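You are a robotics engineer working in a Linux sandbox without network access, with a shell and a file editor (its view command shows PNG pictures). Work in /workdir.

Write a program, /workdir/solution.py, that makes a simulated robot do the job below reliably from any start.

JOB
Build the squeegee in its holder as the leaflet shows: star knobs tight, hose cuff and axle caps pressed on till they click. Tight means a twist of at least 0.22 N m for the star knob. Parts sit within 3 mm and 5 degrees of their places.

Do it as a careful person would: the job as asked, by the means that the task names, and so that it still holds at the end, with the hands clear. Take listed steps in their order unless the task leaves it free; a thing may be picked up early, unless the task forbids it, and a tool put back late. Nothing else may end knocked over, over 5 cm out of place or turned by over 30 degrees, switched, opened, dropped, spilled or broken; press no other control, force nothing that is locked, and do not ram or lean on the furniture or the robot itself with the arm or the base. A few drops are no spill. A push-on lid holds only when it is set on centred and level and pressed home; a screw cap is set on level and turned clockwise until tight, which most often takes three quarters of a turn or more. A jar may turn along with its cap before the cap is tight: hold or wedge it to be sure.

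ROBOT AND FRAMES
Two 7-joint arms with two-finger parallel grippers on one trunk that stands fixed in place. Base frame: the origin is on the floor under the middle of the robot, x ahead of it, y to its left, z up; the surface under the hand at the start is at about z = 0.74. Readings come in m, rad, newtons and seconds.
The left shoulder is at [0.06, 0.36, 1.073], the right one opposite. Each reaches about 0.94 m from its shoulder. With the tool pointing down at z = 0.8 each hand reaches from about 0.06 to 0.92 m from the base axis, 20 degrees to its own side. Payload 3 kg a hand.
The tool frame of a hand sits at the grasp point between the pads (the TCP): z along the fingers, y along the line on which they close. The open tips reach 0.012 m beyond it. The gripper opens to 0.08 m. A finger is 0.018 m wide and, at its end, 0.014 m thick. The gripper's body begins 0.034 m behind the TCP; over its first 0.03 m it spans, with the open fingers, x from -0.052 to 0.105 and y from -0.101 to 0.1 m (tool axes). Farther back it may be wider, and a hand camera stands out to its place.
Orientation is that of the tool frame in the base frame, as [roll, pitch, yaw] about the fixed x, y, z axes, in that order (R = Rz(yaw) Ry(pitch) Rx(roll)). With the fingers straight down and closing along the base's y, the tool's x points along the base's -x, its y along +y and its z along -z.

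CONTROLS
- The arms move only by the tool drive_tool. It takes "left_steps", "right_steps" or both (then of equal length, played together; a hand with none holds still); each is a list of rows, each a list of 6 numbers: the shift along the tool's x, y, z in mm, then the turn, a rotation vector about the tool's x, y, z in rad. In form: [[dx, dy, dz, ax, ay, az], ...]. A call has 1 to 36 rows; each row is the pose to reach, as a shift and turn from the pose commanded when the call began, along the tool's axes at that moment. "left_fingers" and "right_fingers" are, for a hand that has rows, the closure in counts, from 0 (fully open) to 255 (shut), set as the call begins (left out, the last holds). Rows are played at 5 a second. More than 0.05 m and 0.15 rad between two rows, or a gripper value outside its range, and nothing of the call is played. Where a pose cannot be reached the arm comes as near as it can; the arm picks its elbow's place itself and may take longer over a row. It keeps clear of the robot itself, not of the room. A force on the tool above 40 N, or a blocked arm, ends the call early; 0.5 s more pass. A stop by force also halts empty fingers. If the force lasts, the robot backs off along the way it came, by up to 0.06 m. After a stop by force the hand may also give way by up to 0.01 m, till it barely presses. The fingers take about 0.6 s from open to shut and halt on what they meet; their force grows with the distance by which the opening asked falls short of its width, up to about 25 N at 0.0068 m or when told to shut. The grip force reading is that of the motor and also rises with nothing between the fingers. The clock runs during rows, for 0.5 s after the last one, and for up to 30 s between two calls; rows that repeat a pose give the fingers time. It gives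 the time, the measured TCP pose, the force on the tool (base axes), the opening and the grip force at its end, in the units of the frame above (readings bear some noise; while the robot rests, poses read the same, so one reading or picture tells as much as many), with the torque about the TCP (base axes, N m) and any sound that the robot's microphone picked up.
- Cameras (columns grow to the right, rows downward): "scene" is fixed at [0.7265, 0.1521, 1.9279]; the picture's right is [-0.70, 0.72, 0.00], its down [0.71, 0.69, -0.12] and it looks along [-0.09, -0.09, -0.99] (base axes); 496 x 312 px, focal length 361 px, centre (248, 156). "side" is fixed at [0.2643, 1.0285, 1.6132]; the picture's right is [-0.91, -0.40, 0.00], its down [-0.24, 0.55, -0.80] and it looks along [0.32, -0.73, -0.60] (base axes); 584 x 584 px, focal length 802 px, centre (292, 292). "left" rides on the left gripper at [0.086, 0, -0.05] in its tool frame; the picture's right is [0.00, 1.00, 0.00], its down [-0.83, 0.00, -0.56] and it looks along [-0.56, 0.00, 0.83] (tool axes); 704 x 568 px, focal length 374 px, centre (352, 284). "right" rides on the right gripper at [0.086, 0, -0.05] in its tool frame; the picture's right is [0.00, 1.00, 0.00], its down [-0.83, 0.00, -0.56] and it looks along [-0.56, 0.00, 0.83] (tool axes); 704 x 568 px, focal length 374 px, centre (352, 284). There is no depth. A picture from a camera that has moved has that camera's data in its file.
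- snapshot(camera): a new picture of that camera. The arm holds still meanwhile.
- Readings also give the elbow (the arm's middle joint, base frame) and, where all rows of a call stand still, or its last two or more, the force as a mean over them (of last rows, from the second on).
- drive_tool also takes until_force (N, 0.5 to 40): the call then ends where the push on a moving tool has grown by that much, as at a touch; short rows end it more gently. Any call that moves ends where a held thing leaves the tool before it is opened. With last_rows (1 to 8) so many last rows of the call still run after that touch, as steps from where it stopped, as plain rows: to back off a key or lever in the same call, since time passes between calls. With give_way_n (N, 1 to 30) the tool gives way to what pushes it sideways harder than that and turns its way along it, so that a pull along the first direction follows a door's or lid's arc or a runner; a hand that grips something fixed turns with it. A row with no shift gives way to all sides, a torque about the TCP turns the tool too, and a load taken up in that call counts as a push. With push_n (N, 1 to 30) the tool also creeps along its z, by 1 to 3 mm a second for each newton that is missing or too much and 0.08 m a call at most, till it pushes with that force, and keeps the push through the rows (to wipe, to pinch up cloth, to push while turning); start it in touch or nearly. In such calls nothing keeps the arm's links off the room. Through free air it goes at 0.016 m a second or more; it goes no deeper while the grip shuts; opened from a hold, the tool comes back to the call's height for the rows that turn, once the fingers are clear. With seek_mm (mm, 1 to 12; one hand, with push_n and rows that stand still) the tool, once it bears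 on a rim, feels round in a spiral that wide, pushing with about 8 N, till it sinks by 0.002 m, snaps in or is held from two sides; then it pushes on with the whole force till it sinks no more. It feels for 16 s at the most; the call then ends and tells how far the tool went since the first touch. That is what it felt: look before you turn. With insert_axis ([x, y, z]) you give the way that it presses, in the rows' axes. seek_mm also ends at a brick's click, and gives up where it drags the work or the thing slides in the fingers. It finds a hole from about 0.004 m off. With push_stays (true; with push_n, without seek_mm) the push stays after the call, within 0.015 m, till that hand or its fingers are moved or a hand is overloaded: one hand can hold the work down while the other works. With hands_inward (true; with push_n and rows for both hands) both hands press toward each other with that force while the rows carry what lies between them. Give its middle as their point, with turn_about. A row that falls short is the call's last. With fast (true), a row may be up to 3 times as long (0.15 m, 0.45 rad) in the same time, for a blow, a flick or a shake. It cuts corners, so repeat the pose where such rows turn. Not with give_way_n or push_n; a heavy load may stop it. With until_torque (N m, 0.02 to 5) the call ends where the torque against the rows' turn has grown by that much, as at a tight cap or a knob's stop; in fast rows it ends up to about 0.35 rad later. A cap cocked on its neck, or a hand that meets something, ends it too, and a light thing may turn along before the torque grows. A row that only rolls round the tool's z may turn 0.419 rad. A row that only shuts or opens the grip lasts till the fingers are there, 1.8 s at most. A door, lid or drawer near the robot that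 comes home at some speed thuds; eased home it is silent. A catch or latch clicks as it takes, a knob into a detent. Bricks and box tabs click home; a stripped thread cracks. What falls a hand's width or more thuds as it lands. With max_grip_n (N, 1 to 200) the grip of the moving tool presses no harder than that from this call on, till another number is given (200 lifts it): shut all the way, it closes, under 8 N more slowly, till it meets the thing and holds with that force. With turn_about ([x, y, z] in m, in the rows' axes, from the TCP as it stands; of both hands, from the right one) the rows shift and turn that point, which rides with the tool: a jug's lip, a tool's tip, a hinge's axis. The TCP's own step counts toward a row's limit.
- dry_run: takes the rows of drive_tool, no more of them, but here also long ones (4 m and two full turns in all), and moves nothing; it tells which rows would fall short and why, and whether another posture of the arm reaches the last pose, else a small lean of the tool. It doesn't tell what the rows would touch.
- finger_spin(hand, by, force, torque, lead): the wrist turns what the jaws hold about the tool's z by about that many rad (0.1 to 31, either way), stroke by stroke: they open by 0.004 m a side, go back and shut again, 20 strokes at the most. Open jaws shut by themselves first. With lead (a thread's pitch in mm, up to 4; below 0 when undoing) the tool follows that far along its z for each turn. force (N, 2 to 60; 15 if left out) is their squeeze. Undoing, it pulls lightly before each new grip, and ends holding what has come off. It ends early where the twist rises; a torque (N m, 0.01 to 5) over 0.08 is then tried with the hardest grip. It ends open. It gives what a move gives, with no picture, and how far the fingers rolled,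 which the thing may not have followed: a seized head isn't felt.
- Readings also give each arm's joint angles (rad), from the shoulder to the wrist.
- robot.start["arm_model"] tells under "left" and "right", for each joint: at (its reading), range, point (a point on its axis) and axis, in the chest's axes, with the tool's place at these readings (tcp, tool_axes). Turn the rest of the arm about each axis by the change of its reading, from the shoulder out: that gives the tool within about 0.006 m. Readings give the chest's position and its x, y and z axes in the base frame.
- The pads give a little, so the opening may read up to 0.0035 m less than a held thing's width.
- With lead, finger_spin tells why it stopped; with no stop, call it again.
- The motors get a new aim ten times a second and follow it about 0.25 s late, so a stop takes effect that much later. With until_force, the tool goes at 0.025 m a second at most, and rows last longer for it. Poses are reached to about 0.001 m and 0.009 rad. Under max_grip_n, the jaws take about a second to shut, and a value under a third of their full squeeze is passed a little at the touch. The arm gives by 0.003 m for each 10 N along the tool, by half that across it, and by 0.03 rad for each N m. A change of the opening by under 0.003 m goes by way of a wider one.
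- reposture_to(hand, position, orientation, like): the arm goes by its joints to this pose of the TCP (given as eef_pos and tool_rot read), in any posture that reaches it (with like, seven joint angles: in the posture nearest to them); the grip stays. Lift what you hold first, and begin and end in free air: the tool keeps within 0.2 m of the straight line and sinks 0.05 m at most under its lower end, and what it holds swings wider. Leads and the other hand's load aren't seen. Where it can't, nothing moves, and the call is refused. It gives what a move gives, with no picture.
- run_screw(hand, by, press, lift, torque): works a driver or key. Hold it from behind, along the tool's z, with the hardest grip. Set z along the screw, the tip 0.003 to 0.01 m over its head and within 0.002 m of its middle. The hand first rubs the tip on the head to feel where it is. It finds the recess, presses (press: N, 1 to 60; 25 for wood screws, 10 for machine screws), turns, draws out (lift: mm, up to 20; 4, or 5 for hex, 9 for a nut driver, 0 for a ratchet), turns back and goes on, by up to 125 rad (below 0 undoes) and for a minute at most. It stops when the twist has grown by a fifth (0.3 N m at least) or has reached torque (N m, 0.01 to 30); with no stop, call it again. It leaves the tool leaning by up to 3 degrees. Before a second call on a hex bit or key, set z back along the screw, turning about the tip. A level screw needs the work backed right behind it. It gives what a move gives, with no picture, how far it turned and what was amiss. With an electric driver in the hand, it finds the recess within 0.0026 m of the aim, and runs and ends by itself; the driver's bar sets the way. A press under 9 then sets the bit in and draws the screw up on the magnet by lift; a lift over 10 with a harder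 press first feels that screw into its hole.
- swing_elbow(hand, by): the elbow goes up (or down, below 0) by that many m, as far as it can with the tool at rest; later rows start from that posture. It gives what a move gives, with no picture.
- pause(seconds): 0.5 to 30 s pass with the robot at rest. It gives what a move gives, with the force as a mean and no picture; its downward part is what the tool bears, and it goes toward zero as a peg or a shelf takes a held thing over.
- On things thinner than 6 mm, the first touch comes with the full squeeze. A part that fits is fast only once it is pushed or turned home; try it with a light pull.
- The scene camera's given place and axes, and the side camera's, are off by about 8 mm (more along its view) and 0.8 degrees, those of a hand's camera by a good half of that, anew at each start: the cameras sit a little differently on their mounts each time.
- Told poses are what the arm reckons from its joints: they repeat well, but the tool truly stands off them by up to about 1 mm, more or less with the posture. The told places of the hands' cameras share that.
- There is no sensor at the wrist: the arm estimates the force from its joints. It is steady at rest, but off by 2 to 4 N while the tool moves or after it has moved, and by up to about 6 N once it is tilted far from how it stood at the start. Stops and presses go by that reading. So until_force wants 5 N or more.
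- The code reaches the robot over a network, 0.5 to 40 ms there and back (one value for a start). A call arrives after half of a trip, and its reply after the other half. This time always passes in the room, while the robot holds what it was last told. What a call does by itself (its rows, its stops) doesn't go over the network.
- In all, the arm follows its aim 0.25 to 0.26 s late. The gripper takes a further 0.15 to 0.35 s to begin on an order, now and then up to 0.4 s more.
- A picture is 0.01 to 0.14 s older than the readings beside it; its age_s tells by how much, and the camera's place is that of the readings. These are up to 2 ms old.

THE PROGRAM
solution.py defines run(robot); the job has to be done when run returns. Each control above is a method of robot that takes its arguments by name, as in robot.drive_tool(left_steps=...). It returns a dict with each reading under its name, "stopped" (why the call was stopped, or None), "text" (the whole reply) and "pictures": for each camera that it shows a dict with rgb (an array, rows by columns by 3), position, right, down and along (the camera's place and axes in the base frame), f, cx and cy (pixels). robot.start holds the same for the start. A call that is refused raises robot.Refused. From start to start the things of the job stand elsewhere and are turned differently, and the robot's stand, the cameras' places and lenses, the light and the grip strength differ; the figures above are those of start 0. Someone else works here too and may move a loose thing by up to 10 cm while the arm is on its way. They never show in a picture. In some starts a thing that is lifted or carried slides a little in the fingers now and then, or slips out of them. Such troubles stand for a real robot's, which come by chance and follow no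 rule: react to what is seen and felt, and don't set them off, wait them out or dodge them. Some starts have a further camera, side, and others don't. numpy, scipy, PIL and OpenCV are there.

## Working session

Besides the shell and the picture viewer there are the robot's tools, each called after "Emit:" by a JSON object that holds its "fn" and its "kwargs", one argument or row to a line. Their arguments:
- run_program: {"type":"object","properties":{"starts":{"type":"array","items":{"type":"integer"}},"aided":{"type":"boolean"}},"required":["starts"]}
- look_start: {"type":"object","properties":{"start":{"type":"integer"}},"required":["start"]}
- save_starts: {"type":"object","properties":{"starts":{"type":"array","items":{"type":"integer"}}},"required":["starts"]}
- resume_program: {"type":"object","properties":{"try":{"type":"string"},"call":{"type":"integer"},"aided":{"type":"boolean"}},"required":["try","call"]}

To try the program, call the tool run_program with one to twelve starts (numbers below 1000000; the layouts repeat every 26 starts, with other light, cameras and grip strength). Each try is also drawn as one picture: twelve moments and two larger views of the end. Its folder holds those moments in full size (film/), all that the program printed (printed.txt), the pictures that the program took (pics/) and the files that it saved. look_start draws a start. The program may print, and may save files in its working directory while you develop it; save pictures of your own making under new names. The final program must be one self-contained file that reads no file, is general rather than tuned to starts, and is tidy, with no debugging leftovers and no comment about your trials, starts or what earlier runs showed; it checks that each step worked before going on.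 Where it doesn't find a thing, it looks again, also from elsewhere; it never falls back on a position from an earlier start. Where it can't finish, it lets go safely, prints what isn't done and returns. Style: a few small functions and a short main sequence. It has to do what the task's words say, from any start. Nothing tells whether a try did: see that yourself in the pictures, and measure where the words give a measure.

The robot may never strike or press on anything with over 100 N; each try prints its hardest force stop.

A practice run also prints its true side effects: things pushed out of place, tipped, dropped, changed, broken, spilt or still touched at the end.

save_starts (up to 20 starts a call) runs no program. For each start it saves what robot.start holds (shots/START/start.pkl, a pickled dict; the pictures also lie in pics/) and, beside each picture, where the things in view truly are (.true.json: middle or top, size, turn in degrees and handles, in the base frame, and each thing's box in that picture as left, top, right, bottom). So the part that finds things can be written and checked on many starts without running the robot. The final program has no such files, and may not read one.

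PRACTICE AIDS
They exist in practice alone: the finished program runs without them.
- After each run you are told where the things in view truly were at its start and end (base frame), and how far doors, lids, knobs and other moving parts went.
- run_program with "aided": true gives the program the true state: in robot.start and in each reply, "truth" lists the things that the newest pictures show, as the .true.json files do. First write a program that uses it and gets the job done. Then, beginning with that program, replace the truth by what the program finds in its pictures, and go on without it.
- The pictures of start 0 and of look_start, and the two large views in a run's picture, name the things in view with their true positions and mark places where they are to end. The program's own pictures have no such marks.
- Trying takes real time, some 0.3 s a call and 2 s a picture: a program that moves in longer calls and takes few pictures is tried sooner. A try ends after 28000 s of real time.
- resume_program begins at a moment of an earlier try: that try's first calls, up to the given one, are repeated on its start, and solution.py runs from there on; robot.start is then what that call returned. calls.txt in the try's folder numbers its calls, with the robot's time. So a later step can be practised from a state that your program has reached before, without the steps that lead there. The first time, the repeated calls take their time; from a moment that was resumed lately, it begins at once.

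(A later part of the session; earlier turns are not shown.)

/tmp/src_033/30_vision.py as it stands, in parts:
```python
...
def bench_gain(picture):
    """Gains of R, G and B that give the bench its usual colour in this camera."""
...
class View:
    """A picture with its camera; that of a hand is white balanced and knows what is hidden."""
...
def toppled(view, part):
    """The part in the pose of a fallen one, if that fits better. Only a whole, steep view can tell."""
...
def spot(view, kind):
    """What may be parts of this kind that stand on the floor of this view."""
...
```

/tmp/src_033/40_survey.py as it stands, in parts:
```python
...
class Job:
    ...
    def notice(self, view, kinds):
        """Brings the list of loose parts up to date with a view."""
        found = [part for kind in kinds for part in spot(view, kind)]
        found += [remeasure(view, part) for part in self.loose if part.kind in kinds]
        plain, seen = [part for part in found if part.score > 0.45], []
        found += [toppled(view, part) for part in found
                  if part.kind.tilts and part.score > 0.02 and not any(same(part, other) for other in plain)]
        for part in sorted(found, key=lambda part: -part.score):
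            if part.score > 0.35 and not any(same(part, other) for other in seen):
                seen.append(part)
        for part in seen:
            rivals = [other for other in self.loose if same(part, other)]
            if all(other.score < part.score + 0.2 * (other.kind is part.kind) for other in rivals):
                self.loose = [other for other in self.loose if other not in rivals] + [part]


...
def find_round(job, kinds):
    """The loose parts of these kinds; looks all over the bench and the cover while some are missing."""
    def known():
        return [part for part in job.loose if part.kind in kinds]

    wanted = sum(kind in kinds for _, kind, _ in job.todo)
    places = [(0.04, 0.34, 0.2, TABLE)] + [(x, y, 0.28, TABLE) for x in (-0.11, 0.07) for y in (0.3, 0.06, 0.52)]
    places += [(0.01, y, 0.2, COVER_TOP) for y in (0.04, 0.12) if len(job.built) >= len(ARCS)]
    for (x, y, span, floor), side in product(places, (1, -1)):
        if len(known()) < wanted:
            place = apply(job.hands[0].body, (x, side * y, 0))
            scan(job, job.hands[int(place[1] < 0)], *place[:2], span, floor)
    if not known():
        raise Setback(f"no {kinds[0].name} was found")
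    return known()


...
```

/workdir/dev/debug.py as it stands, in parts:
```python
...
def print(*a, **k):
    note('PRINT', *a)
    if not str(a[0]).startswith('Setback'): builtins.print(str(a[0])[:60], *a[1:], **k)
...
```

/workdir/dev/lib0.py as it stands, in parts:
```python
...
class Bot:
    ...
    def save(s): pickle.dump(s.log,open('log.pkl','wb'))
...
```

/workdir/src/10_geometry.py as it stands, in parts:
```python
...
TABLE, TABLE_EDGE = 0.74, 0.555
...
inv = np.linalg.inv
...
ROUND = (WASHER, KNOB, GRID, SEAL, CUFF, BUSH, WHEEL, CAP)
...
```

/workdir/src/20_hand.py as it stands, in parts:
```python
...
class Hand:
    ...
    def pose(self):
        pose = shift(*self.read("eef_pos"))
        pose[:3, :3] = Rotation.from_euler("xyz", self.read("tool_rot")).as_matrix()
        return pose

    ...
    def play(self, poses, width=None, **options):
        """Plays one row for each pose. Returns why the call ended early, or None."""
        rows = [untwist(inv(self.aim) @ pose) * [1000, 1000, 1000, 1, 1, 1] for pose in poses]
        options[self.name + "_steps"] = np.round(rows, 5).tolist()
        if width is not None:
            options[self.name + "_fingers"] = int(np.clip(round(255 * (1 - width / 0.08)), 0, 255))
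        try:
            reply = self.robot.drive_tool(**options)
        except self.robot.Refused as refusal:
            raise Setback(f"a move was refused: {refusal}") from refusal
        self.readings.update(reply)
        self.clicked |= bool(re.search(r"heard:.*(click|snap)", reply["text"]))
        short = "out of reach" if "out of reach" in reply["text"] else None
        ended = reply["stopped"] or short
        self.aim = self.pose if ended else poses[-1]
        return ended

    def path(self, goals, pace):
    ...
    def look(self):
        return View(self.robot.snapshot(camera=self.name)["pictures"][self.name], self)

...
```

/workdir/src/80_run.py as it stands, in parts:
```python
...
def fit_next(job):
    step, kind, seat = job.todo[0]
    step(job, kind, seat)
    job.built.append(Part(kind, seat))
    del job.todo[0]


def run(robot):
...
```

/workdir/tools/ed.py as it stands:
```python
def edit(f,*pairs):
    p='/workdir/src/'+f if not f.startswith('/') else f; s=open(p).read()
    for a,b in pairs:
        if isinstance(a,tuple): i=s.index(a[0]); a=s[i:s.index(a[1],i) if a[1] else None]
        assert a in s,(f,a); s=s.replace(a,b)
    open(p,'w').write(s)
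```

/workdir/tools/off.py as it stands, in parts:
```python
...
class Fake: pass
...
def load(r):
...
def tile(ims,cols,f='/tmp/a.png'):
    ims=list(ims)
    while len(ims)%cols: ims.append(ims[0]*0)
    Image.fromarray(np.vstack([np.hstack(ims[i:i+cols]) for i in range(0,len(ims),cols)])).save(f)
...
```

View /workdir/runs/033_start157/film.png

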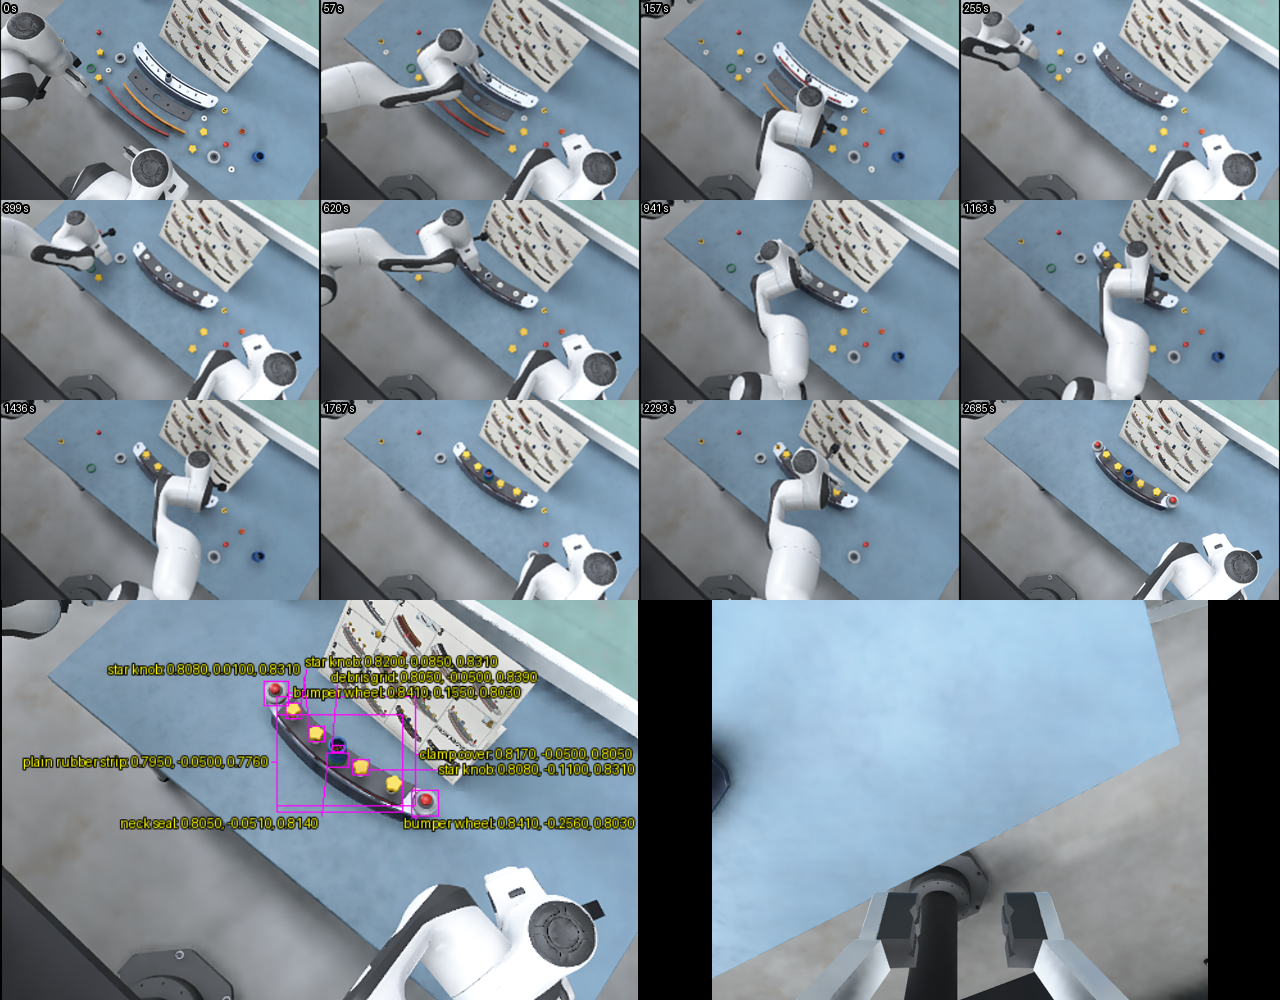

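View /workdir/runs/033_start181/film.png

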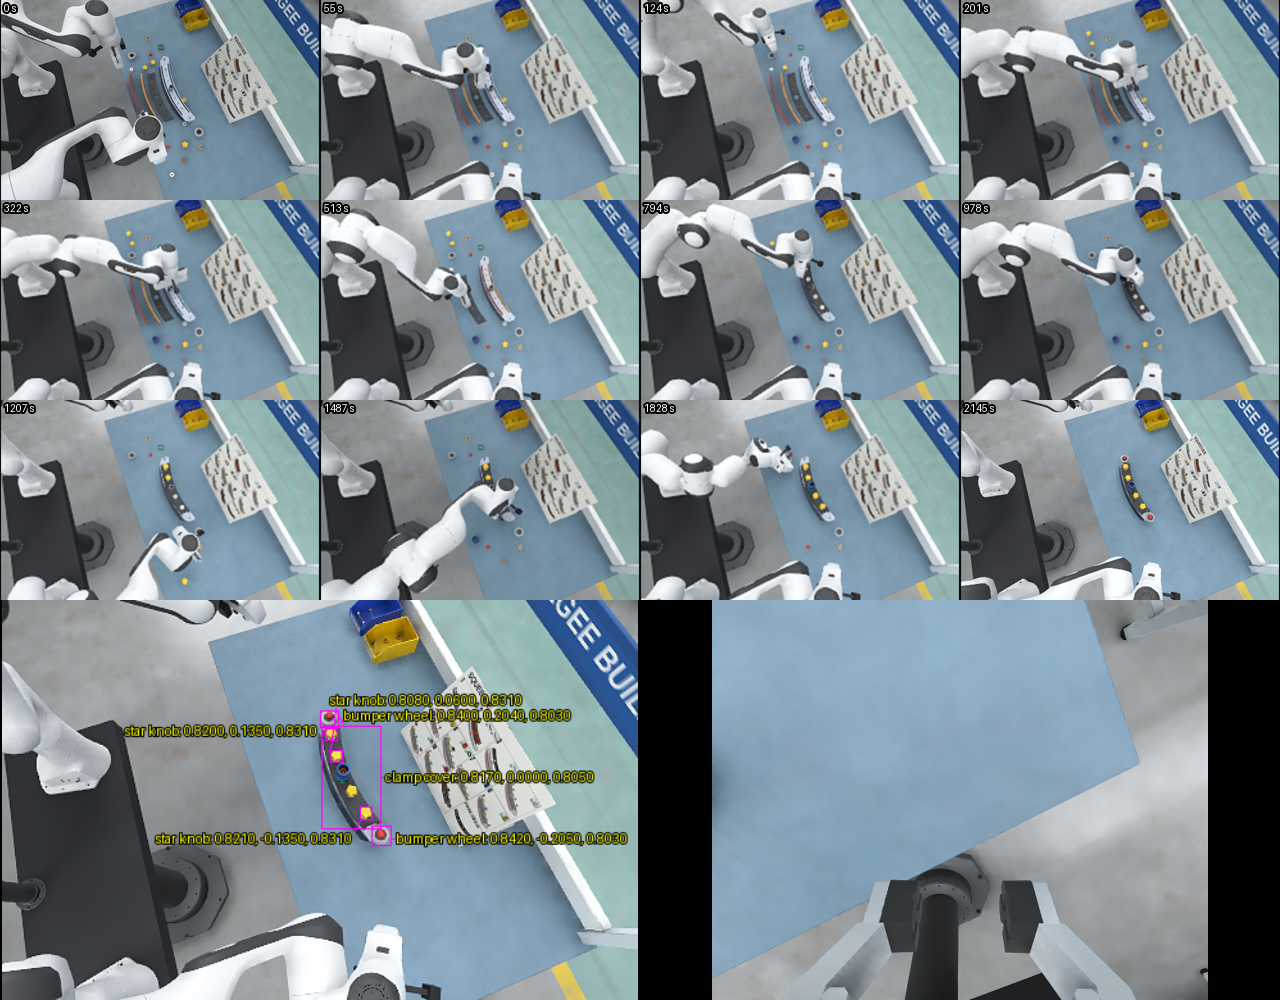

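```bash
cd /workdir; ./build.sh final; python3 - <<'P'
import json,numpy as np,glob,os
from PIL import Image
import cv2
fs=sorted(glob.glob('/workdir/runs/033_start157/pics/*_left.png'),key=lambda f:int(os.path.basename(f).split('_')[0]))
ims=[]
for f in fs:
    n=int(os.path.basename(f).split('_')[0])
    if n<880: continue
    d=json.load(open(f[:-4]+'.json'))
    v=np.array([0.652,0.484,0.748])-d['position']
    z=v@d['along']; u=d['cx']+d['f']*(v@d['right'])/z; w=d['cy']+d['f']*(v@d['down'])/z
    if z>0 and 0<u<704 and 0<w<568:
        im=np.array(Image.open(f).convert('RGB'))
        s=z/0.25*3
        M=np.array([[s,0,100-s*u],[0,s,100-s*w]])
        c=cv2.warpAffine(im,M,(200,200),flags=cv2.INTER_CUBIC); cv2.putText(c,f"{n} {z:.2f}",(4,16),0,0.5,(255,0,255),2); ims.append(c)
print(len(ims))
ims=ims[:36]
while len(ims)%6: ims.append(ims[0]*0)
Image.fromarray(np.vstack([np.hstack(ims[i:i+6]) for i in range(0,len(ims),6)])).save('/tmp/a.png')
P
sed -n 218,260p src/10_geometry.py; grep -n "^def \|^class " src/30_vision.py; sed -n '/^def spot/,$p' src/30_vision.py
```

```text
31
              0.024, brightness=(140, 400), hue_spread=0.11)
KNOB = Kind("star knob", star(), WARM, (0.04, -0.55), 0.034, 0.0085, brightness=(70, 400),
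            tilts=(1.0, *TUMBLES), mouth=0.001)
GRID = Kind("debris grid", turned((11, 0), (11, 17.4), (10.4, 18)), WARM, (0.6, -0.41), 0.022, 0.0105, hue_spread=0.34,
            fill=0.45, tilts=TUMBLES, mouth=0.0)
SEAL = Kind("neck seal", turned((22, 0), (22.6, 0.7), (22.6, 7.3), (22, 8)), (-1, 2, -1), (-0.72, -0.32), 0.009,
            0.003, hue_spread=0.45, fill=0.45, wall=0.018, squeeze=6)
CUFF = Kind("hose cuff", turned((18.6, 0), (19.6, 1), (19.6, 49.6), (18.6, 50.6)), (-1.4, 0, 1), (-0.7, 0.55),
            0.039, 0.028, tilts=(np.pi / 2,))
BUSH = Kind("flanged bush", turned((11.4, 0), (11.9, 0.5), (11.9, 2.5)) + turned((8, 2.5), (8, 19.6), (6.5, 21)),
            WARM, (0.13, -0.52), 0.016, 0.005, hue_spread=0.4, tilts=(1.8, np.pi))
WHEEL = Kind("bumper wheel", turned((25.5, 0), (27, 1.5), (27, 15.5), (25.5, 17)), WHITE, (-0.03, 0.04), 0.054,
             0.006, brightness=(150, 400), hue_spread=0.12, fill=0.45, rims=[(0, 0, 0.017, 0.0168)])
CAP = Kind("axle cap", turned((10.3, 0), (11, 0.7), (11, 12.4), (7, 14.5), (1, 15.2)), (1, -1, 0), (0.75, -0.02),
           0.022, 0.002, tilts=TUMBLES, mouth=0.001)
STRIPS, ARCS = (PLAIN, NOTCHED), (PLAIN, NOTCHED, COVER)
ROUND = (WASHER, KNOB, GRID, SEAL, CUFF, BUSH, WHEEL, CAP)
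# What shows best of a part in the fingers and on the body, and which part marks another's post.
HUB = replace(WHEEL, pieces=turned((16.9, 18), (16.9, 18.1)), contrast=(-1, 0, 0), rims=[],
              brightness=(20, 130), hue_spread=0.25)
NECK = replace(HUB, name="neck", pieces=turned((13.6, 45.8), (12.6, 47)), contrast=WHITE,
               rims=[(0, 0, 0.0466, 0.0115)], brightness=(40, 400), fill=0.2)
SHOWING = {PLAIN: replace(PLAIN, pieces=STRIP[18:]), NOTCHED: replace(NOTCHED, pieces=STRIP[18:]), WHEEL: HUB,
           GRID: replace(GRID, pieces=turned((11.3, 9), (11.3, 17.4), (10.6, 18)))}
GUIDES = {KNOB: WASHER, GRID: NECK, CUFF: SEAL, WHEEL: BUSH, CAP: WHEEL}

PINS, PIN_RADIUS = (0.1, -0.1), 0.0035
POSTS = [(0, 0.015, NECK_TOP), *((y, 0.004, STUD_TOP) for y in STUDS), *((y, 0.004, AXLE_TOP) for y in AXLES)]
POST_PIECES = [pillar(y, radius, 0, top) for y, radius, top in POSTS]
BODY = Kind("squeegee body", swept(0.223, [(30.5, -16), (30.5, 0)]) + POST_PIECES, (1 / 3, 1 / 3, 1 / 3), (0, 0), 0.03)
HOLDER = (swept(0.2, [(40, -52), (40, -44.5)]) + [pillar(y, 0.012, -0.046, -0.012) for y in PINS]
          + [pillar(y, PIN_RADIUS, -0.012, 0) for y in PINS] + [pillar(y, 0.008, -0.046, -0.04) for y in (0.181, -0.181)])
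13:def sample(image, pixels):
19:def hues(rgb):
24:def bench_gain(picture):
33:def finger_pieces(width):
41:class View:
118:def find_edges(image, pixels, normals, reach):
131:def image_normals(view, pose, points, outward):
140:def outline(view, kind, pose):
161:def slot_edges(view, pose):
176:def match_edges(view, image, kind, pose, reach):
188:def fit(view, kind, pose, spread, frame=None, reaches=(8, 4, 2)):
212:def match_arc(view, image, z, bands):
237:def find_body(view, z=TABLE + PLATE, tilt=0.01):
245:def pad_edges(views, width):
262:def calibrate(hand, views):
290:def match_ends(view, kind, pose):
297:def measure(view, kind, guess, spread=LEVEL, alone=True):
315:def is_inverted(view, part):
323:def is_reversed(view, cuff):
333:def remeasure(view, part):
344:def toppled(view, part):
361:def blobs(view, kind):
377:def spot(view, kind):
386:def has_shoulder(view, pose):
396:def measure_fallen(view, kind, guess):
406:def spot_fallen(view, kind):
def spot(view, kind):
    """What may be parts of this kind that stand on the floor of this view."""
    if kind in ROUND:
        return [remeasure(view, Part(kind, guess)) for guess in blobs(view, kind)]
    bands = [(0, kind.grip_width / 2 + 0.01, 0.19, -1), (0, kind.grip_width / 2, 0.17, 1)]
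    guess = match_arc(view, np.float32(view.coloured(kind)), TABLE + 0.9 * kind.height, bands)
    return [measure(view, kind, match_ends(view, kind, measure(view, kind, at_height(guess, TABLE)).pose))]


def has_shoulder(view, pose):
    """Whether a strip on its side shows the step under its head more plainly than one at its foot."""
    heights, face = np.arange(0.036, 0.0441, 0.0005), np.sign(pose[2, 0]) * 0.0035
    lines = [[[apply(pose, (sag(y) + face, y, z)) for z in edge] for y in np.linspace(-0.16, 0.16, 33)]
             for edge in (heights, PLAIN.height - heights)]
    light = sample(view.channel((1 / 3,) * 3), view.project(lines).reshape(66, -1, 2)).reshape(2, 33, -1)
    head, foot = np.median((light[..., :-6] + light[..., 6:] - 2 * light[..., 3:-3]).max(axis=-1), axis=1)
    return head > foot


def measure_fallen(view, kind, guess):
    """Measures a strip that may lie in any way."""
    for reaches in ((24, 16, 8), (8, 4, 2)):
        with suppress(Setback):
            guess = match_ends(view, kind, fit(view, kind, guess, ANYHOW, guess @ STRIP_MIDDLE, reaches)[0])
    part = measure(view, kind, guess, ANYHOW)
    wrong_way = part.tilt > 2.3 or part.tilt > 0.8 and not has_shoulder(view, part.pose)
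    return replace(part, score=part.score / 2) if wrong_way else part


def spot_fallen(view, kind):
    """A strip that has fallen on the bench or on the body, from the largest patch of its colour."""
    colour = view.coloured(kind)
    patch = max(cv2.findContours(colour, cv2.RETR_EXTERNAL, cv2.CHAIN_APPROX_NONE)[0], key=len, default=[])
    if len(patch) < 200:
        return Part(kind, np.eye(4))
    corners, votes = cv2.boxPoints(cv2.minAreaRect(patch)), 2.0 * colour - view.open
    x, y, _ = max(np.diff([view.ground(corner, TABLE) for corner in corners], axis=0), key=np.linalg.norm)
    ways = product((0.018, PLATE + 0.022), np.arctan2(y, x) + np.array([0.5, -0.5]) * np.pi, np.arange(-4, 5) * np.pi / 8)
    guesses = [shift(*view.ground(corners.mean(axis=0), TABLE + z)) @ turn(z=yaw) @ turn(y=roll) @ inv(STRIP_MIDDLE)
               for z, yaw, roll in ways]
    guesses.sort(key=lambda guess: -np.sum(votes * view.paint(STRIP, guess)))
    strip = max((measure_fallen(view, kind, guess) for guess in guesses[:16]), key=lambda part: part.score)
    if strip.tilt < 0.35:       # so small a tilt hardly shows from above
        head = strip.pose @ STRIP_HEAD
        strip.pose = measure(view, kind, shift(*head[:3, 3]) @ turn(z=heading(head)) @ inv(STRIP_HEAD), UPRIGHT).pose
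    return strip
```

View /tmp/a.png

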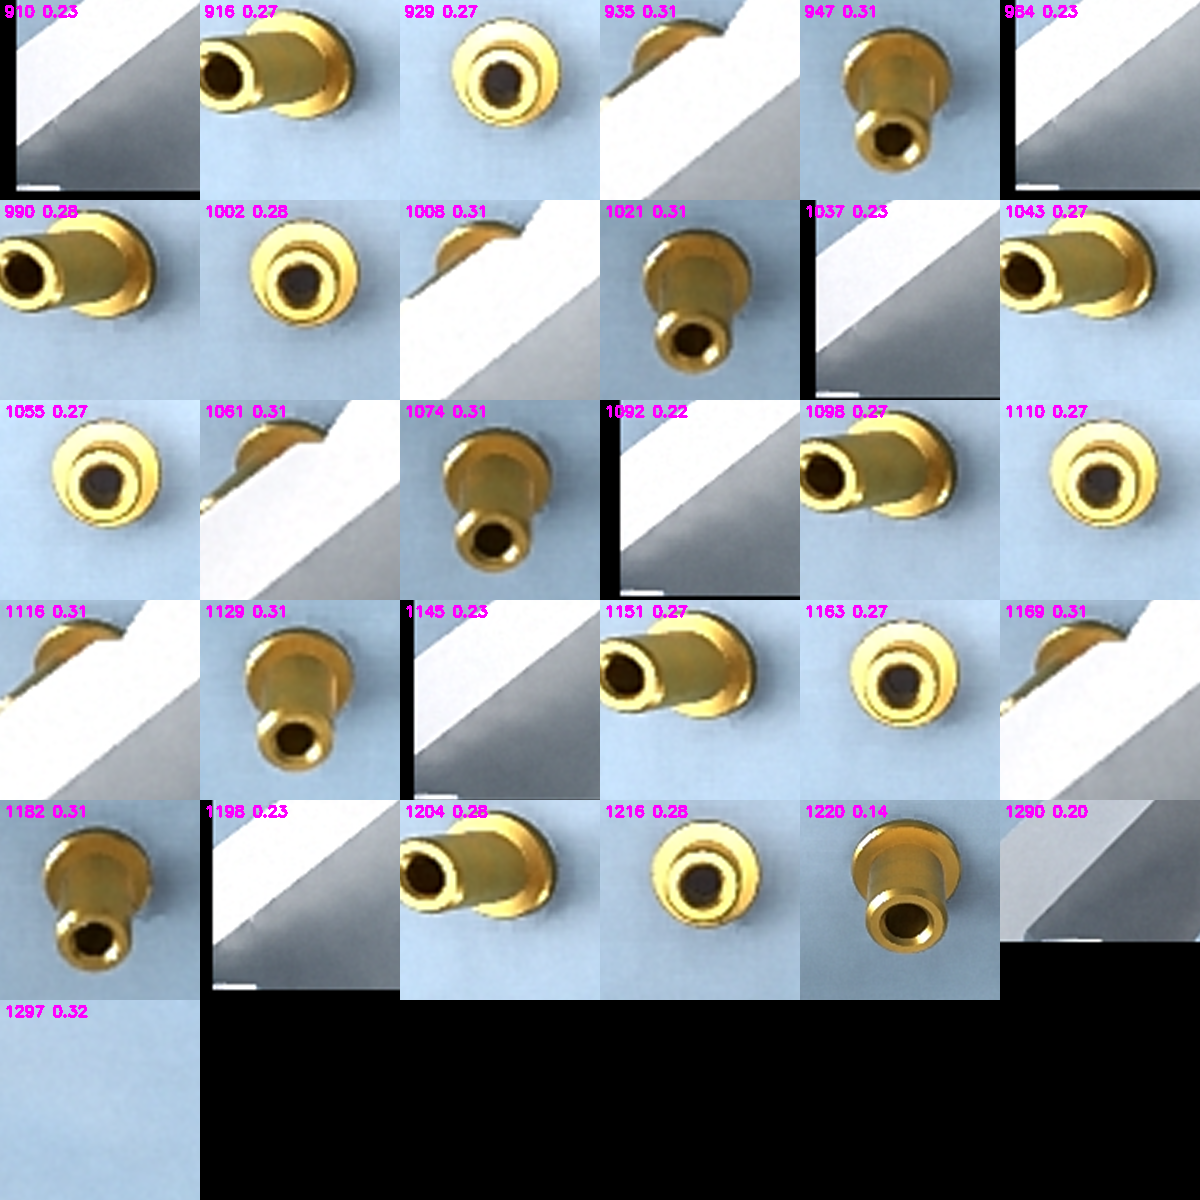

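```bash
cd /workdir; sed -n 41,116p src/30_vision.py | head -40; sed -n 297,376p src/30_vision.py; cat > /tmp/t157.py <<'P'
import sys; sys.path.insert(0,'/workdir/tools')
from off import *
D='/workdir/runs/033_start157/pics/'
def pic(n,side='left'):
    d=json.load(open(D+f'{n}_{side}.json')); d['rgb']=np.array(Image.open(D+f'{n}_{side}.png').convert('RGB')); return d
gain=bench_gain(pic('000'))
def view(n):
    d=pic(n); h=Fake(); h.mount=np.zeros(6); h.width=0.08; h.gain=gain
    C=np.eye(4); C[:3,0]=d['right']; C[:3,1]=d['down']; C[:3,2]=d['along']; C[:3,3]=d['position']
    T=np.eye(4); a=np.arctan2(.56,.83); T[:3,0]=(0,1,0); T[:3,1]=(-np.cos(a),0,-np.sin(a)); T[:3,2]=(-np.sin(a),0,np.cos(a)); T[:3,3]=(.086,0,-.05)
    h.pose=C@inv(T); v=View(d,h); v.floor=TABLE; return v
for n in (916,929,947,1002,1021,1216):
    v=view(n); print(n)
    for k in ROUND:
        for p in spot(v,k):
            if np.linalg.norm(p.pose[:2,3]-[.652,.484])<0.03:
                t=toppled(v,p) if k.tilts else p
                print('  ',k.name,round(p.score,2),round(p.tilt,2),p.pose[:3,3],'| toppled',round(t.score,2),round(t.tilt,2))
P
python3 /tmp/t157.py
```

```text
class View:
    """A picture with its camera; that of a hand is white balanced and knows what is hidden."""

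    def __init__(self, picture, hand=None):
        self.rgb = picture["rgb"].astype(np.float32)
        self.told = shift(*picture["position"])
        axes = np.array([picture["right"], picture["down"], picture["along"]]).T
        self.told[:3, :3] = Rotation.from_matrix(axes).as_matrix()
        self.focal, self.centre = picture["f"], np.array([picture["cx"], picture["cy"]]) - 0.5
        self.mount = hand.mount if hand else np.zeros(6)
        self.floor = TABLE      # the height at which loose parts are looked for
        self.open = np.pad(np.ones(np.subtract(self.rgb.shape[:2], 6), np.uint8), 3)
        if hand:
            self.tcp = hand.pose
            self.rgb *= hand.gain
            self.expose()
            self.hide(finger_pieces(hand.width), self.tcp, 3 if hand.mount.any() else 25)

    def expose(self):
        coarse = cv2.blur(self.rgb, (5, 5))[::5, ::5]
        bench = coarse[np.linalg.norm(hues(coarse) - hues(BENCH), axis=-1) < 0.05]
        if len(bench) > 300:
            self.rgb *= BENCH[1] / np.percentile(bench[:, 1], 65)

    @property
    def camera(self):
        return self.told @ twist(self.mount)

    def project(self, points, camera=None):
        local = apply(inv(self.camera if camera is None else camera), points)
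        return local[..., :2] / np.maximum(local[..., 2:], 0.01) * self.focal + self.centre

    def ground(self, pixel, z):
        """The point at height z that is seen at this pixel."""
        camera = self.camera
        ray = camera[:3, :3] @ np.r_[(np.asarray(pixel) - self.centre) / self.focal, 1]
        return camera[:3, 3] + ray * (z - camera[2, 3]) / min(ray[2], -1e-6)

    def shows(self, pixels):
        return sample(self.open, pixels[None])[0] > 0
def measure(view, kind, guess, spread=LEVEL, alone=True):
    """Fits a part near the guess, and scores it from 0 to 1 by its edges and by its colour, which it may have alone."""
    colour, best = view.coloured(kind), Part(kind, guess)
    frame = shift(*best.middle[:3, 3]) if kind in ROUND else guess
    for angle in (0, 0.42, -0.42) if kind is KNOB else (0,):
        try:
            pose, support = fit(view, kind, guess @ turn(z=angle), spread, frame)
        except Setback:
            continue
        shape = view.paint(kind.pieces, pose)
        near, far = (cv2.dilate(shape, np.ones((size, size))) for size in (7, 17))
        fill, spill = (np.sum(colour & area) / max(np.sum(view.open & area), 30) for area in (shape, far - near))
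        score = support * min(fill / kind.fill, 1) * max(1 - 2 * spill * alone, 0)
        if score > best.score:
            best = Part(kind, pose, score)
    return best


def is_inverted(view, part):
    """Whether the end that a standing part turns up shows the hole of its foot."""
    light, kind = view.channel((1 / 3,) * 3), part.kind
    mouth = view.project(apply(part.pose, ring(kind.mouth, kind.height * (part.tilt < 1))))
    whole = light[view.paint(kind.pieces, part.pose) > 0]
    return view.shows(mouth).all() and np.median(sample(light, mouth[None])) < 0.58 * np.percentile(whole, 80)


def is_reversed(view, cuff):
    """Whether a lying cuff has the grooves of its foot at the end that was taken for its top."""
    heights = np.arange(0.004, 0.0151, 0.001)
    lines = [[apply(cuff.pose, (0, y, z)) + [0, 0, CUFF.radius] for y in (-0.003, 0, 0.003) for z in end]
             for end in (heights, CUFF.height - heights)]
    light = sample(view.channel((1 / 3,) * 3), view.project(lines)).reshape(2, 3, -1).mean(axis=1)
    foot, top = np.median(abs(np.diff(light, 2)), axis=1)
    return top > foot


def remeasure(view, part):
    """Measures a part that rests on the bench, upright or not."""
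    if 0.5 < part.tilt < 3:
        part = measure(view, part.kind, part.pose, (*LEVEL[:3], 0.08, 0.08, 0.2))
        wrong_way = part.kind is CUFF and is_reversed(view, part)
    else:
        part = measure(view, part.kind, part.pose)
        wrong_way = part.score and part.kind.mouth is not None and is_inverted(view, part) != part.fallen
    return replace(part, score=part.score / 3) if wrong_way else part


def toppled(view, part):
    """The part in the pose of a fallen one, if that fits better. Only a whole, steep view can tell."""
    kind, found = part.kind, [part]
    ray = view.camera[:3, 3] - part.middle[:3, 3]
    if np.linalg.norm(ray[:2]) > 0.6 * ray[2] or not view.shows(view.project(apply(part.middle, ring(kind.radius, 0)))).all():
        return part
    votes = 2.0 * view.coloured(kind) - view.open
    for tilt in kind.tilts:
        rest = kind.resting(tilt)
        place = view.ground(view.project(part.middle[:3, 3]), view.floor + Part(kind, rest).middle[2, 3])
        guesses = [shift(*place[:2], view.floor) @ turn(z=yaw) @ rest
                   for yaw in np.arange(12 if tilt < 3 else 1) * np.pi / 6]
        guesses.sort(key=lambda guess: -np.sum(votes * view.paint(kind.pieces, guess)))
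        found += [remeasure(view, Part(kind, guess)) for guess in guesses[:4]]
    return max(found, key=lambda found: found.score * (found is part or found.score > 0.5))


def blobs(view, kind):
    """Where the colour of a round part gathers, and where the part then stands if some of it is hidden."""
    step, middle, half = 0.002, np.array([0.77, 0.0]), np.array([0.26, 0.76])
    plan, seen = view.from_above(np.float32(view.coloured(kind)), view.floor + 0.7 * kind.height, middle, half, step)
    size = round(kind.radius / step / 0.9) | 1
    disc = cv2.getStructuringElement(cv2.MORPH_ELLIPSE, (2 * round(kind.radius / step) + 1,) * 2)
    seen &= cv2.morphologyEx(np.maximum(plan, ~seen), cv2.MORPH_OPEN, np.ones((2 * size + 5,) * 2)) < 0.5
    plan *= seen            # wide patches of the colour, like the floor, count as hidden
    scores = cv2.GaussianBlur(plan, (0, 0), 0.7 * size) - cv2.GaussianBlur(plan, (0, 0), 1.6 * size)
    votes = cv2.filter2D(2 * plan - seen, -1, np.float32(disc))
    for peak in np.argwhere((scores > 0.07) & (scores == cv2.dilate(scores, np.ones((2 * size + 1,) * 2)))):
        near = np.clip(peak + np.argwhere(disc) - len(disc) // 2, 0, np.subtract(plan.shape, 1))
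        for cell in [peak] if seen[tuple(near.T)].all() else [peak, near[np.argmax(votes[tuple(near.T)])]]:
            yield shift(*(middle - half + cell * step), view.floor)


916
   star knob 0.02 0.0 [0.6604 0.4844 0.74  ] | toppled 0.02 0.0
   star knob 0.12 0.0 [0.6652 0.4911 0.74  ] | toppled 0.12 0.0
   flanged bush 0.13 0.0 [0.6579 0.4776 0.74  ] | toppled 0.13 0.0
929
   star knob 0.05 0.0 [0.6579 0.4768 0.74  ] | toppled 0.05 0.0
   flanged bush 0.55 0.0 [0.6567 0.4825 0.74  ] | toppled 0.6 3.14
947
   star knob 0.15 0.0 [0.6623 0.4897 0.74  ] | toppled 0.15 0.0
   flanged bush 0.52 0.0 [0.6516 0.4847 0.74  ] | toppled 0.52 0.0
1002
   star knob 0.06 0.0 [0.6516 0.4828 0.74  ] | toppled 0.06 0.0
   flanged bush 0.88 0.0 [0.6571 0.4832 0.7401] | toppled 0.88 0.0
1021
   flanged bush 0.74 0.0 [0.6513 0.4847 0.74  ] | toppled 0.74 0.0
1216
   star knob 0.06 0.0 [0.6518 0.4824 0.74  ] | toppled 0.06 0.0
   flanged bush 0.89 0.0 [0.6571 0.4827 0.74  ] | toppled 0.89 0.0
```

```bash
cd /workdir; sed -i '/^for n in (916/,$d' /tmp/t157.py; cat >> /tmp/t157.py <<'P'
ns=sorted(int(os.path.basename(f).split('_')[0]) for f in glob.glob(D+'*_left.png'))
ims=[]
for n in [n for n in ns if 800<n<915]:
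    d=pic(n); v=np.array([0.652,0.484,0.748])-d['position']
    z=v@d['along']; u=d['cx']+d['f']*(v@d['right'])/z; w=d['cy']+d['f']*(v@d['down'])/z
    if not (z>0 and 0<u<704 and 0<w<568): continue
    s=z/0.25*2; c=cv2.warpAffine(d['rgb'],np.array([[s,0,100-s*u],[0,s,100-s*w]]),(200,200)); cv2.putText(c,f"{n} {z:.2f}",(4,16),0,0.5,(255,0,255),2); ims.append(c)
    v=view(n); print(n)
    for k in ROUND:
        for p in spot(v,k):
            if np.linalg.norm(p.pose[:2,3]-[.652,.484])<0.03:
                t=toppled(v,p) if k.tilts else p
                print('  ',k.name,round(p.score,2),round(p.tilt,2),p.pose[:3,3],'| toppled',round(t.score,2),round(t.tilt,2))
tile(ims,6)
P
python3 /tmp/t157.py
```

```text
822
   star knob 0.11 0.0 [0.6634 0.4921 0.74  ] | toppled 0.11 0.0
   flanged bush 0.32 0.0 [0.6568 0.484  0.7401] | toppled 0.32 0.0
838
   thick washer 0.81 0.0 [0.6577 0.4827 0.74  ] | toppled 0.81 0.0
841
847
   star knob 0.08 0.0 [0.663  0.4794 0.74  ] | toppled 0.08 0.0
   star knob 0.11 0.0 [0.6654 0.498  0.74  ] | toppled 0.11 0.0
   flanged bush 0.08 0.0 [0.6586 0.4775 0.74  ] | toppled 0.08 0.0
859
   star knob 0.05 0.0 [0.653  0.4796 0.74  ] | toppled 0.05 0.0
   flanged bush 0.81 0.0 [0.6566 0.4832 0.74  ] | toppled 0.81 0.0
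865
877
   star knob 0.16 0.0 [0.6621 0.4894 0.74  ] | toppled 0.16 0.0
   flanged bush 0.22 0.0 [0.6531 0.4846 0.74  ] | toppled 0.22 0.0
910
```

View /tmp/a.png

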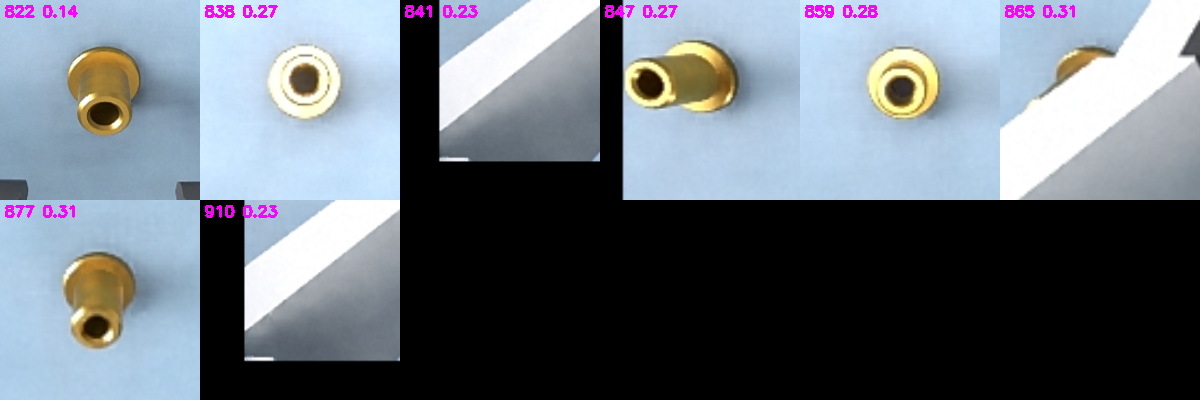

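```bash
cd /workdir; grep -n "notice(\|\.loose = \|retrying" src/*.py; python3 - <<'P'
import sys; sys.path.insert(0,'tools')
from ed import edit
edit('40_survey.py',
('''        found = [part for kind in kinds for part in spot(view, kind)]
''','''        found = [part for kind in kinds if kind in self.kinds for part in spot(view, kind)]
'''),
('''    for (x, y, span, floor), side in product(places, (1, -1)):
''','''    if job.retrying and len(known()) < wanted:      # a missing part may have been taken for another
        for part in job.loose:
            part.score *= 0.7
    for (x, y, span, floor), side in product(places, (1, -1)):
'''))
edit('80_run.py',
('''    del job.todo[0]
''','''    del job.todo[0]
    job.loose = [part for part in job.loose if part.kind in job.kinds]
'''))
P
./build.sh final; sed -n '/^def carry/,/^def [a-z_]*strip/p' src/50_arcs.py | head -70
python3 - <<'P'
import json,numpy as np,glob,os
from PIL import Image
import cv2
ims=[]
for s,y in ((160,0.0),(165,0.05)):
    fs=sorted([f for f in glob.glob(f'/workdir/runs/033_start{s}/pics/*.png') if f.endswith(('left.png','right.png'))],key=lambda f:int(os.path.basename(f).split('_')[0]))
    hit=[]
    for i,f in enumerate(fs):
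        n=int(os.path.basename(f).split('_')[0])
        if n<500: continue
        im=np.array(Image.open(f).convert('RGB')).astype(float)[250:480,270:430]
        m=(im[...,0]>1.6*im[...,1])&(im[...,1]>1.3*im[...,2])&(im[...,0]>110)
        if m.sum()>1200: hit.append(i)
    print(s,[os.path.basename(fs[i]) for i in hit])
    sel=list(range(hit[0]-1,hit[0]+11)) if hit else []
    for i in sel:
        im=np.array(Image.open(fs[i]).convert('RGB'))[130:560,140:570]; im=cv2.resize(im,(215,215),interpolation=cv2.INTER_AREA); cv2.putText(im,f"{s} {os.path.basename(fs[i])[:-4]}",(4,16),0,0.5,(255,0,255),2); ims.append(im)
while len(ims)%6: ims.append(ims[0]*0)
Image.fromarray(np.vstack([np.hstack(ims[i:i+6]) for i in range(0,len(ims),6)])).save('/tmp/a.png')
P
```

```text
src/40_survey.py:11:        self.loose = []
src/40_survey.py:16:        self.retrying = False   # whether the step in work has had a setback
src/40_survey.py:53:    def notice(self, view, kinds):
src/40_survey.py:66:                self.loose = [other for other in self.loose if other not in rivals] + [part]
src/40_survey.py:116:    job.notice(view, ROUND)
src/40_survey.py:151:        job.loose = [part for part in job.loose if part.kind in ROUND]
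src/40_survey.py:152:        job.notice(job.look_at_bench(hand), job.kinds)
src/50_arcs.py:91:    if job.retrying and retrieve(job, kind, seat):
src/50_arcs.py:118:    if job.retrying and has_fallen_home(hand, kind, seat):
src/55_fallen.py:25:    job.loose = [part for part in job.loose if part.kind not in STRIPS]
src/55_fallen.py:29:            job.notice(job.look_at_bench(hand), [wanted for wanted in job.kinds if wanted is not kind])
src/55_fallen.py:39:    brushed.loose = [replace(part, pose=raised(part.pose, -0.005 * (part.kind in STRIPS and part.fallen)))
src/60_round.py:24:    job.loose = [other for other in job.loose if other is not part]
src/60_round.py:30:    job.notice(job.look_at_bench(plan.hand, part.floor), ROUND)
src/80_run.py:45:        job.missed, job.retrying = None, count > 0
def carry(job, hand, kind, held, *goals):
    """Carries a part by way of the goals, no higher than the things on the way ask for."""
    relief = obstacles(job, hand)
    points = np.vstack([hand_points(round(hand.width, 3)), apply(held, np.vstack(kind.pieces))])
    poses = [hand.aim, *hand.path([at_height(goal, hand.aim[2, 3]) for goal in goals], 0.022)]
    needs = [relief.rise(apply(pose, points), 25) + 0.009 for pose in poses[1:]]
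    rises = np.maximum.accumulate(np.maximum(needs + [goals[-1][2, 3] - hand.aim[2, 3]], 0.032))
    hand.go(*map(raised, poses, rises), goals[-1], pace=0.03)


def lower(hand, kind, goal, slack):
    """Lowers the held part to within the slack of its goal, feeling for the hole where it bears."""
    def there():
        return hand.pose[2, 3] < goal[2, 3] + slack or hand.clicked

    for _ in range(3):
        hand.feel(at_height(hand.aim, goal[2, 3]), pace=0.002)
        if there() or not hand.seek():
            break
    if not there():
        raise Setback(f"the {kind.name} did not go on")


# ---------------------------------------------------------------- the strips and the cover

OVER_NECK = NECK_TOP + 0.012


def arc_grip(hand, y, z, depth, lean=0.0, roll=0.0):
    """The tool's pose in an arc's frame, closing across it with the camera toward its end."""
    y *= hand.side
    return (on_arc(y, z) @ turn(z=-np.arcsin(y / ARC)) @ turn(y=-roll)
            @ tool((0, 0, 0), -hand.side * np.pi / 2, lean) @ shift(z=-depth))


def pick_arc(job, hand, part, grip, opening, squeeze=None):
    """Looks at a long part from close by and grips it. Returns how it is held."""
    hand.travel(within_reach(hand, part.pose @ arc_grip(hand, 0.098, part.kind.height + 0.07, 0)), width=0.08)
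    view = job.look_at_bench(hand)
    job.loose.remove(part)
    part = measure(view, part.kind, match_ends(view, part.kind, measure(view, part.kind, part.pose).pose))
    if part.score < 0.35:
        raise Setback(f"the {part.kind.name} is not where it was")
    hand.go(raised(part.pose @ grip, 0.07), raised(part.pose @ grip, 0.025), width=opening)
    if hand.feel(part.pose @ grip):
        raise Setback(f"the fingers struck the {part.kind.name}")
    hand.take(part.kind, squeeze)
    return inv(hand.pose) @ part.pose


def drag_strip(job, hand, strip, wanted):
160 ['632_right.png', '638_right.png', '659_right.png', '666_right.png', '675_right.png', '706_left.png', '719_right.png']
165 ['651_right.png', '658_right.png', '682_right.png', '688_right.png', '697_right.png', '716_left.png', '728_right.png']
```

View /tmp/a.png

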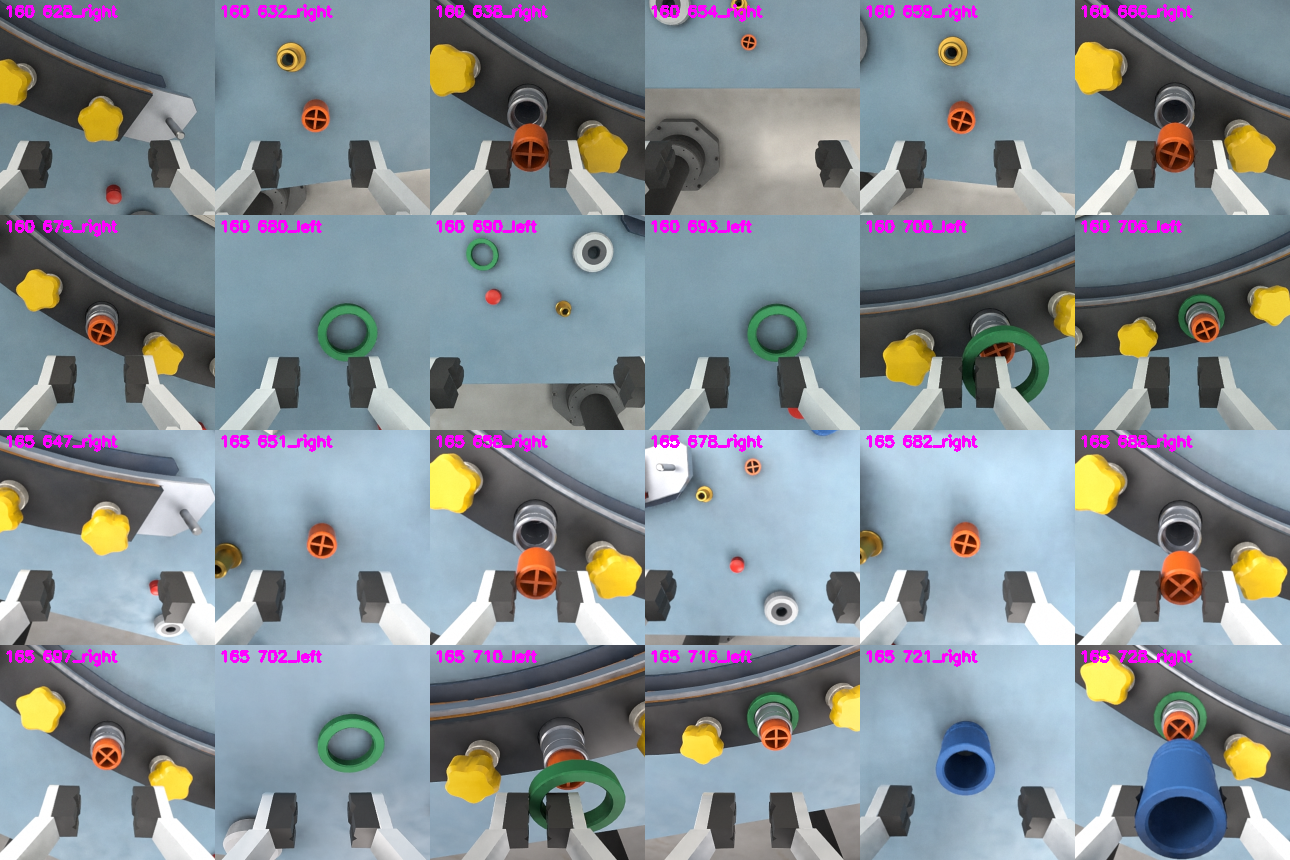

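```bash
cd /workdir; awk '$2>170 && $2<400' runs/033_start181/calls.txt | tr '\n' ';' | sed 's/drive_tool/d/g; s/snapshot/SNAP/g'; echo; python3 - <<'P'
import json,numpy as np,glob,os
from PIL import Image
import cv2
ims=[]
fs=sorted([f for f in glob.glob(f'/workdir/runs/033_start181/pics/*.png') if f.endswith(('left.png','right.png'))],key=lambda f:int(os.path.basename(f).split('_')[0]))
for f in fs:
    n=int(os.path.basename(f).split('_')[0])
    if 85<n<215:
        im=np.array(Image.open(f).convert('RGB')); im=cv2.resize(im,(260,210),interpolation=cv2.INTER_AREA); cv2.putText(im,f"{os.path.basename(f)[:-4]}",(4,16),0,0.5,(255,0,255),2); ims.append(im)
ims=ims[:30]
while len(ims)%5: ims.append(ims[0]*0)
Image.fromarray(np.vstack([np.hstack(ims[i:i+5]) for i in range(0,len(ims),5)])).save('/tmp/a.png')
P
```

```text
69 171.0 s d;70 172.1 s d;71 173.0 s d;72 173.0 s SNAP;73 176.0 s d;74 176.9 s d;75 178.8 s d;76 180.5 s d;77 185.2 s d;78 186.8 s d;79 187.9 s d;80 189.4 s d;81 190.8 s d;82 196.1 s d;83 200.2 s d;84 200.2 s SNAP;85 201.4 s d;86 202.3 s d;87 204.7 s d;88 206.3 s d;89 208.0 s d;90 208.0 s SNAP;91 211.8 s d;92 211.8 s SNAP;93 213.2 s d;94 214.1 s d;95 219.6 s d;96 221.0 s d;97 222.4 s d;98 227.9 s d;99 232.2 s d;100 232.2 s SNAP;101 241.7 s d;102 246.0 s d;103 247.1 s d;104 248.0 s d;105 248.1 s SNAP;106 250.7 s d;107 251.7 s d;108 253.6 s d;109 255.2 s d;110 261.2 s d;111 262.7 s d;112 263.8 s d;113 265.1 s d;114 269.8 s d;115 273.3 s d;116 273.4 s SNAP;117 281.2 s d;118 286.0 s d;119 286.0 s SNAP;120 287.1 s d;121 288.1 s d;122 290.4 s d;123 291.3 s d;124 293.8 s d;125 293.8 s SNAP;126 298.6 s d;127 298.6 s SNAP;128 300.2 s d;129 301.2 s d;130 303.2 s d;131 304.8 s d;132 321.7 s d;133 322.8 s d;134 323.6 s d;135 340.8 s d;136 341.6 s d;137 342.6 s d;138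 359.4 s d;139 360.8 s d;140 362.1 s d;141 363.4 s d;142 365.5 s d;143 370.8 s d;144 375.1 s d;145 375.2 s SNAP;146 382.5 s d;147 382.5 s SNAP;148 383.6 s d;149 384.6 s d;150 386.9 s d;151 388.5 s d;152 390.4 s d;153 391.8 s d;154 393.1 s d;155 394.6 s d;156 396.0 s d;
```

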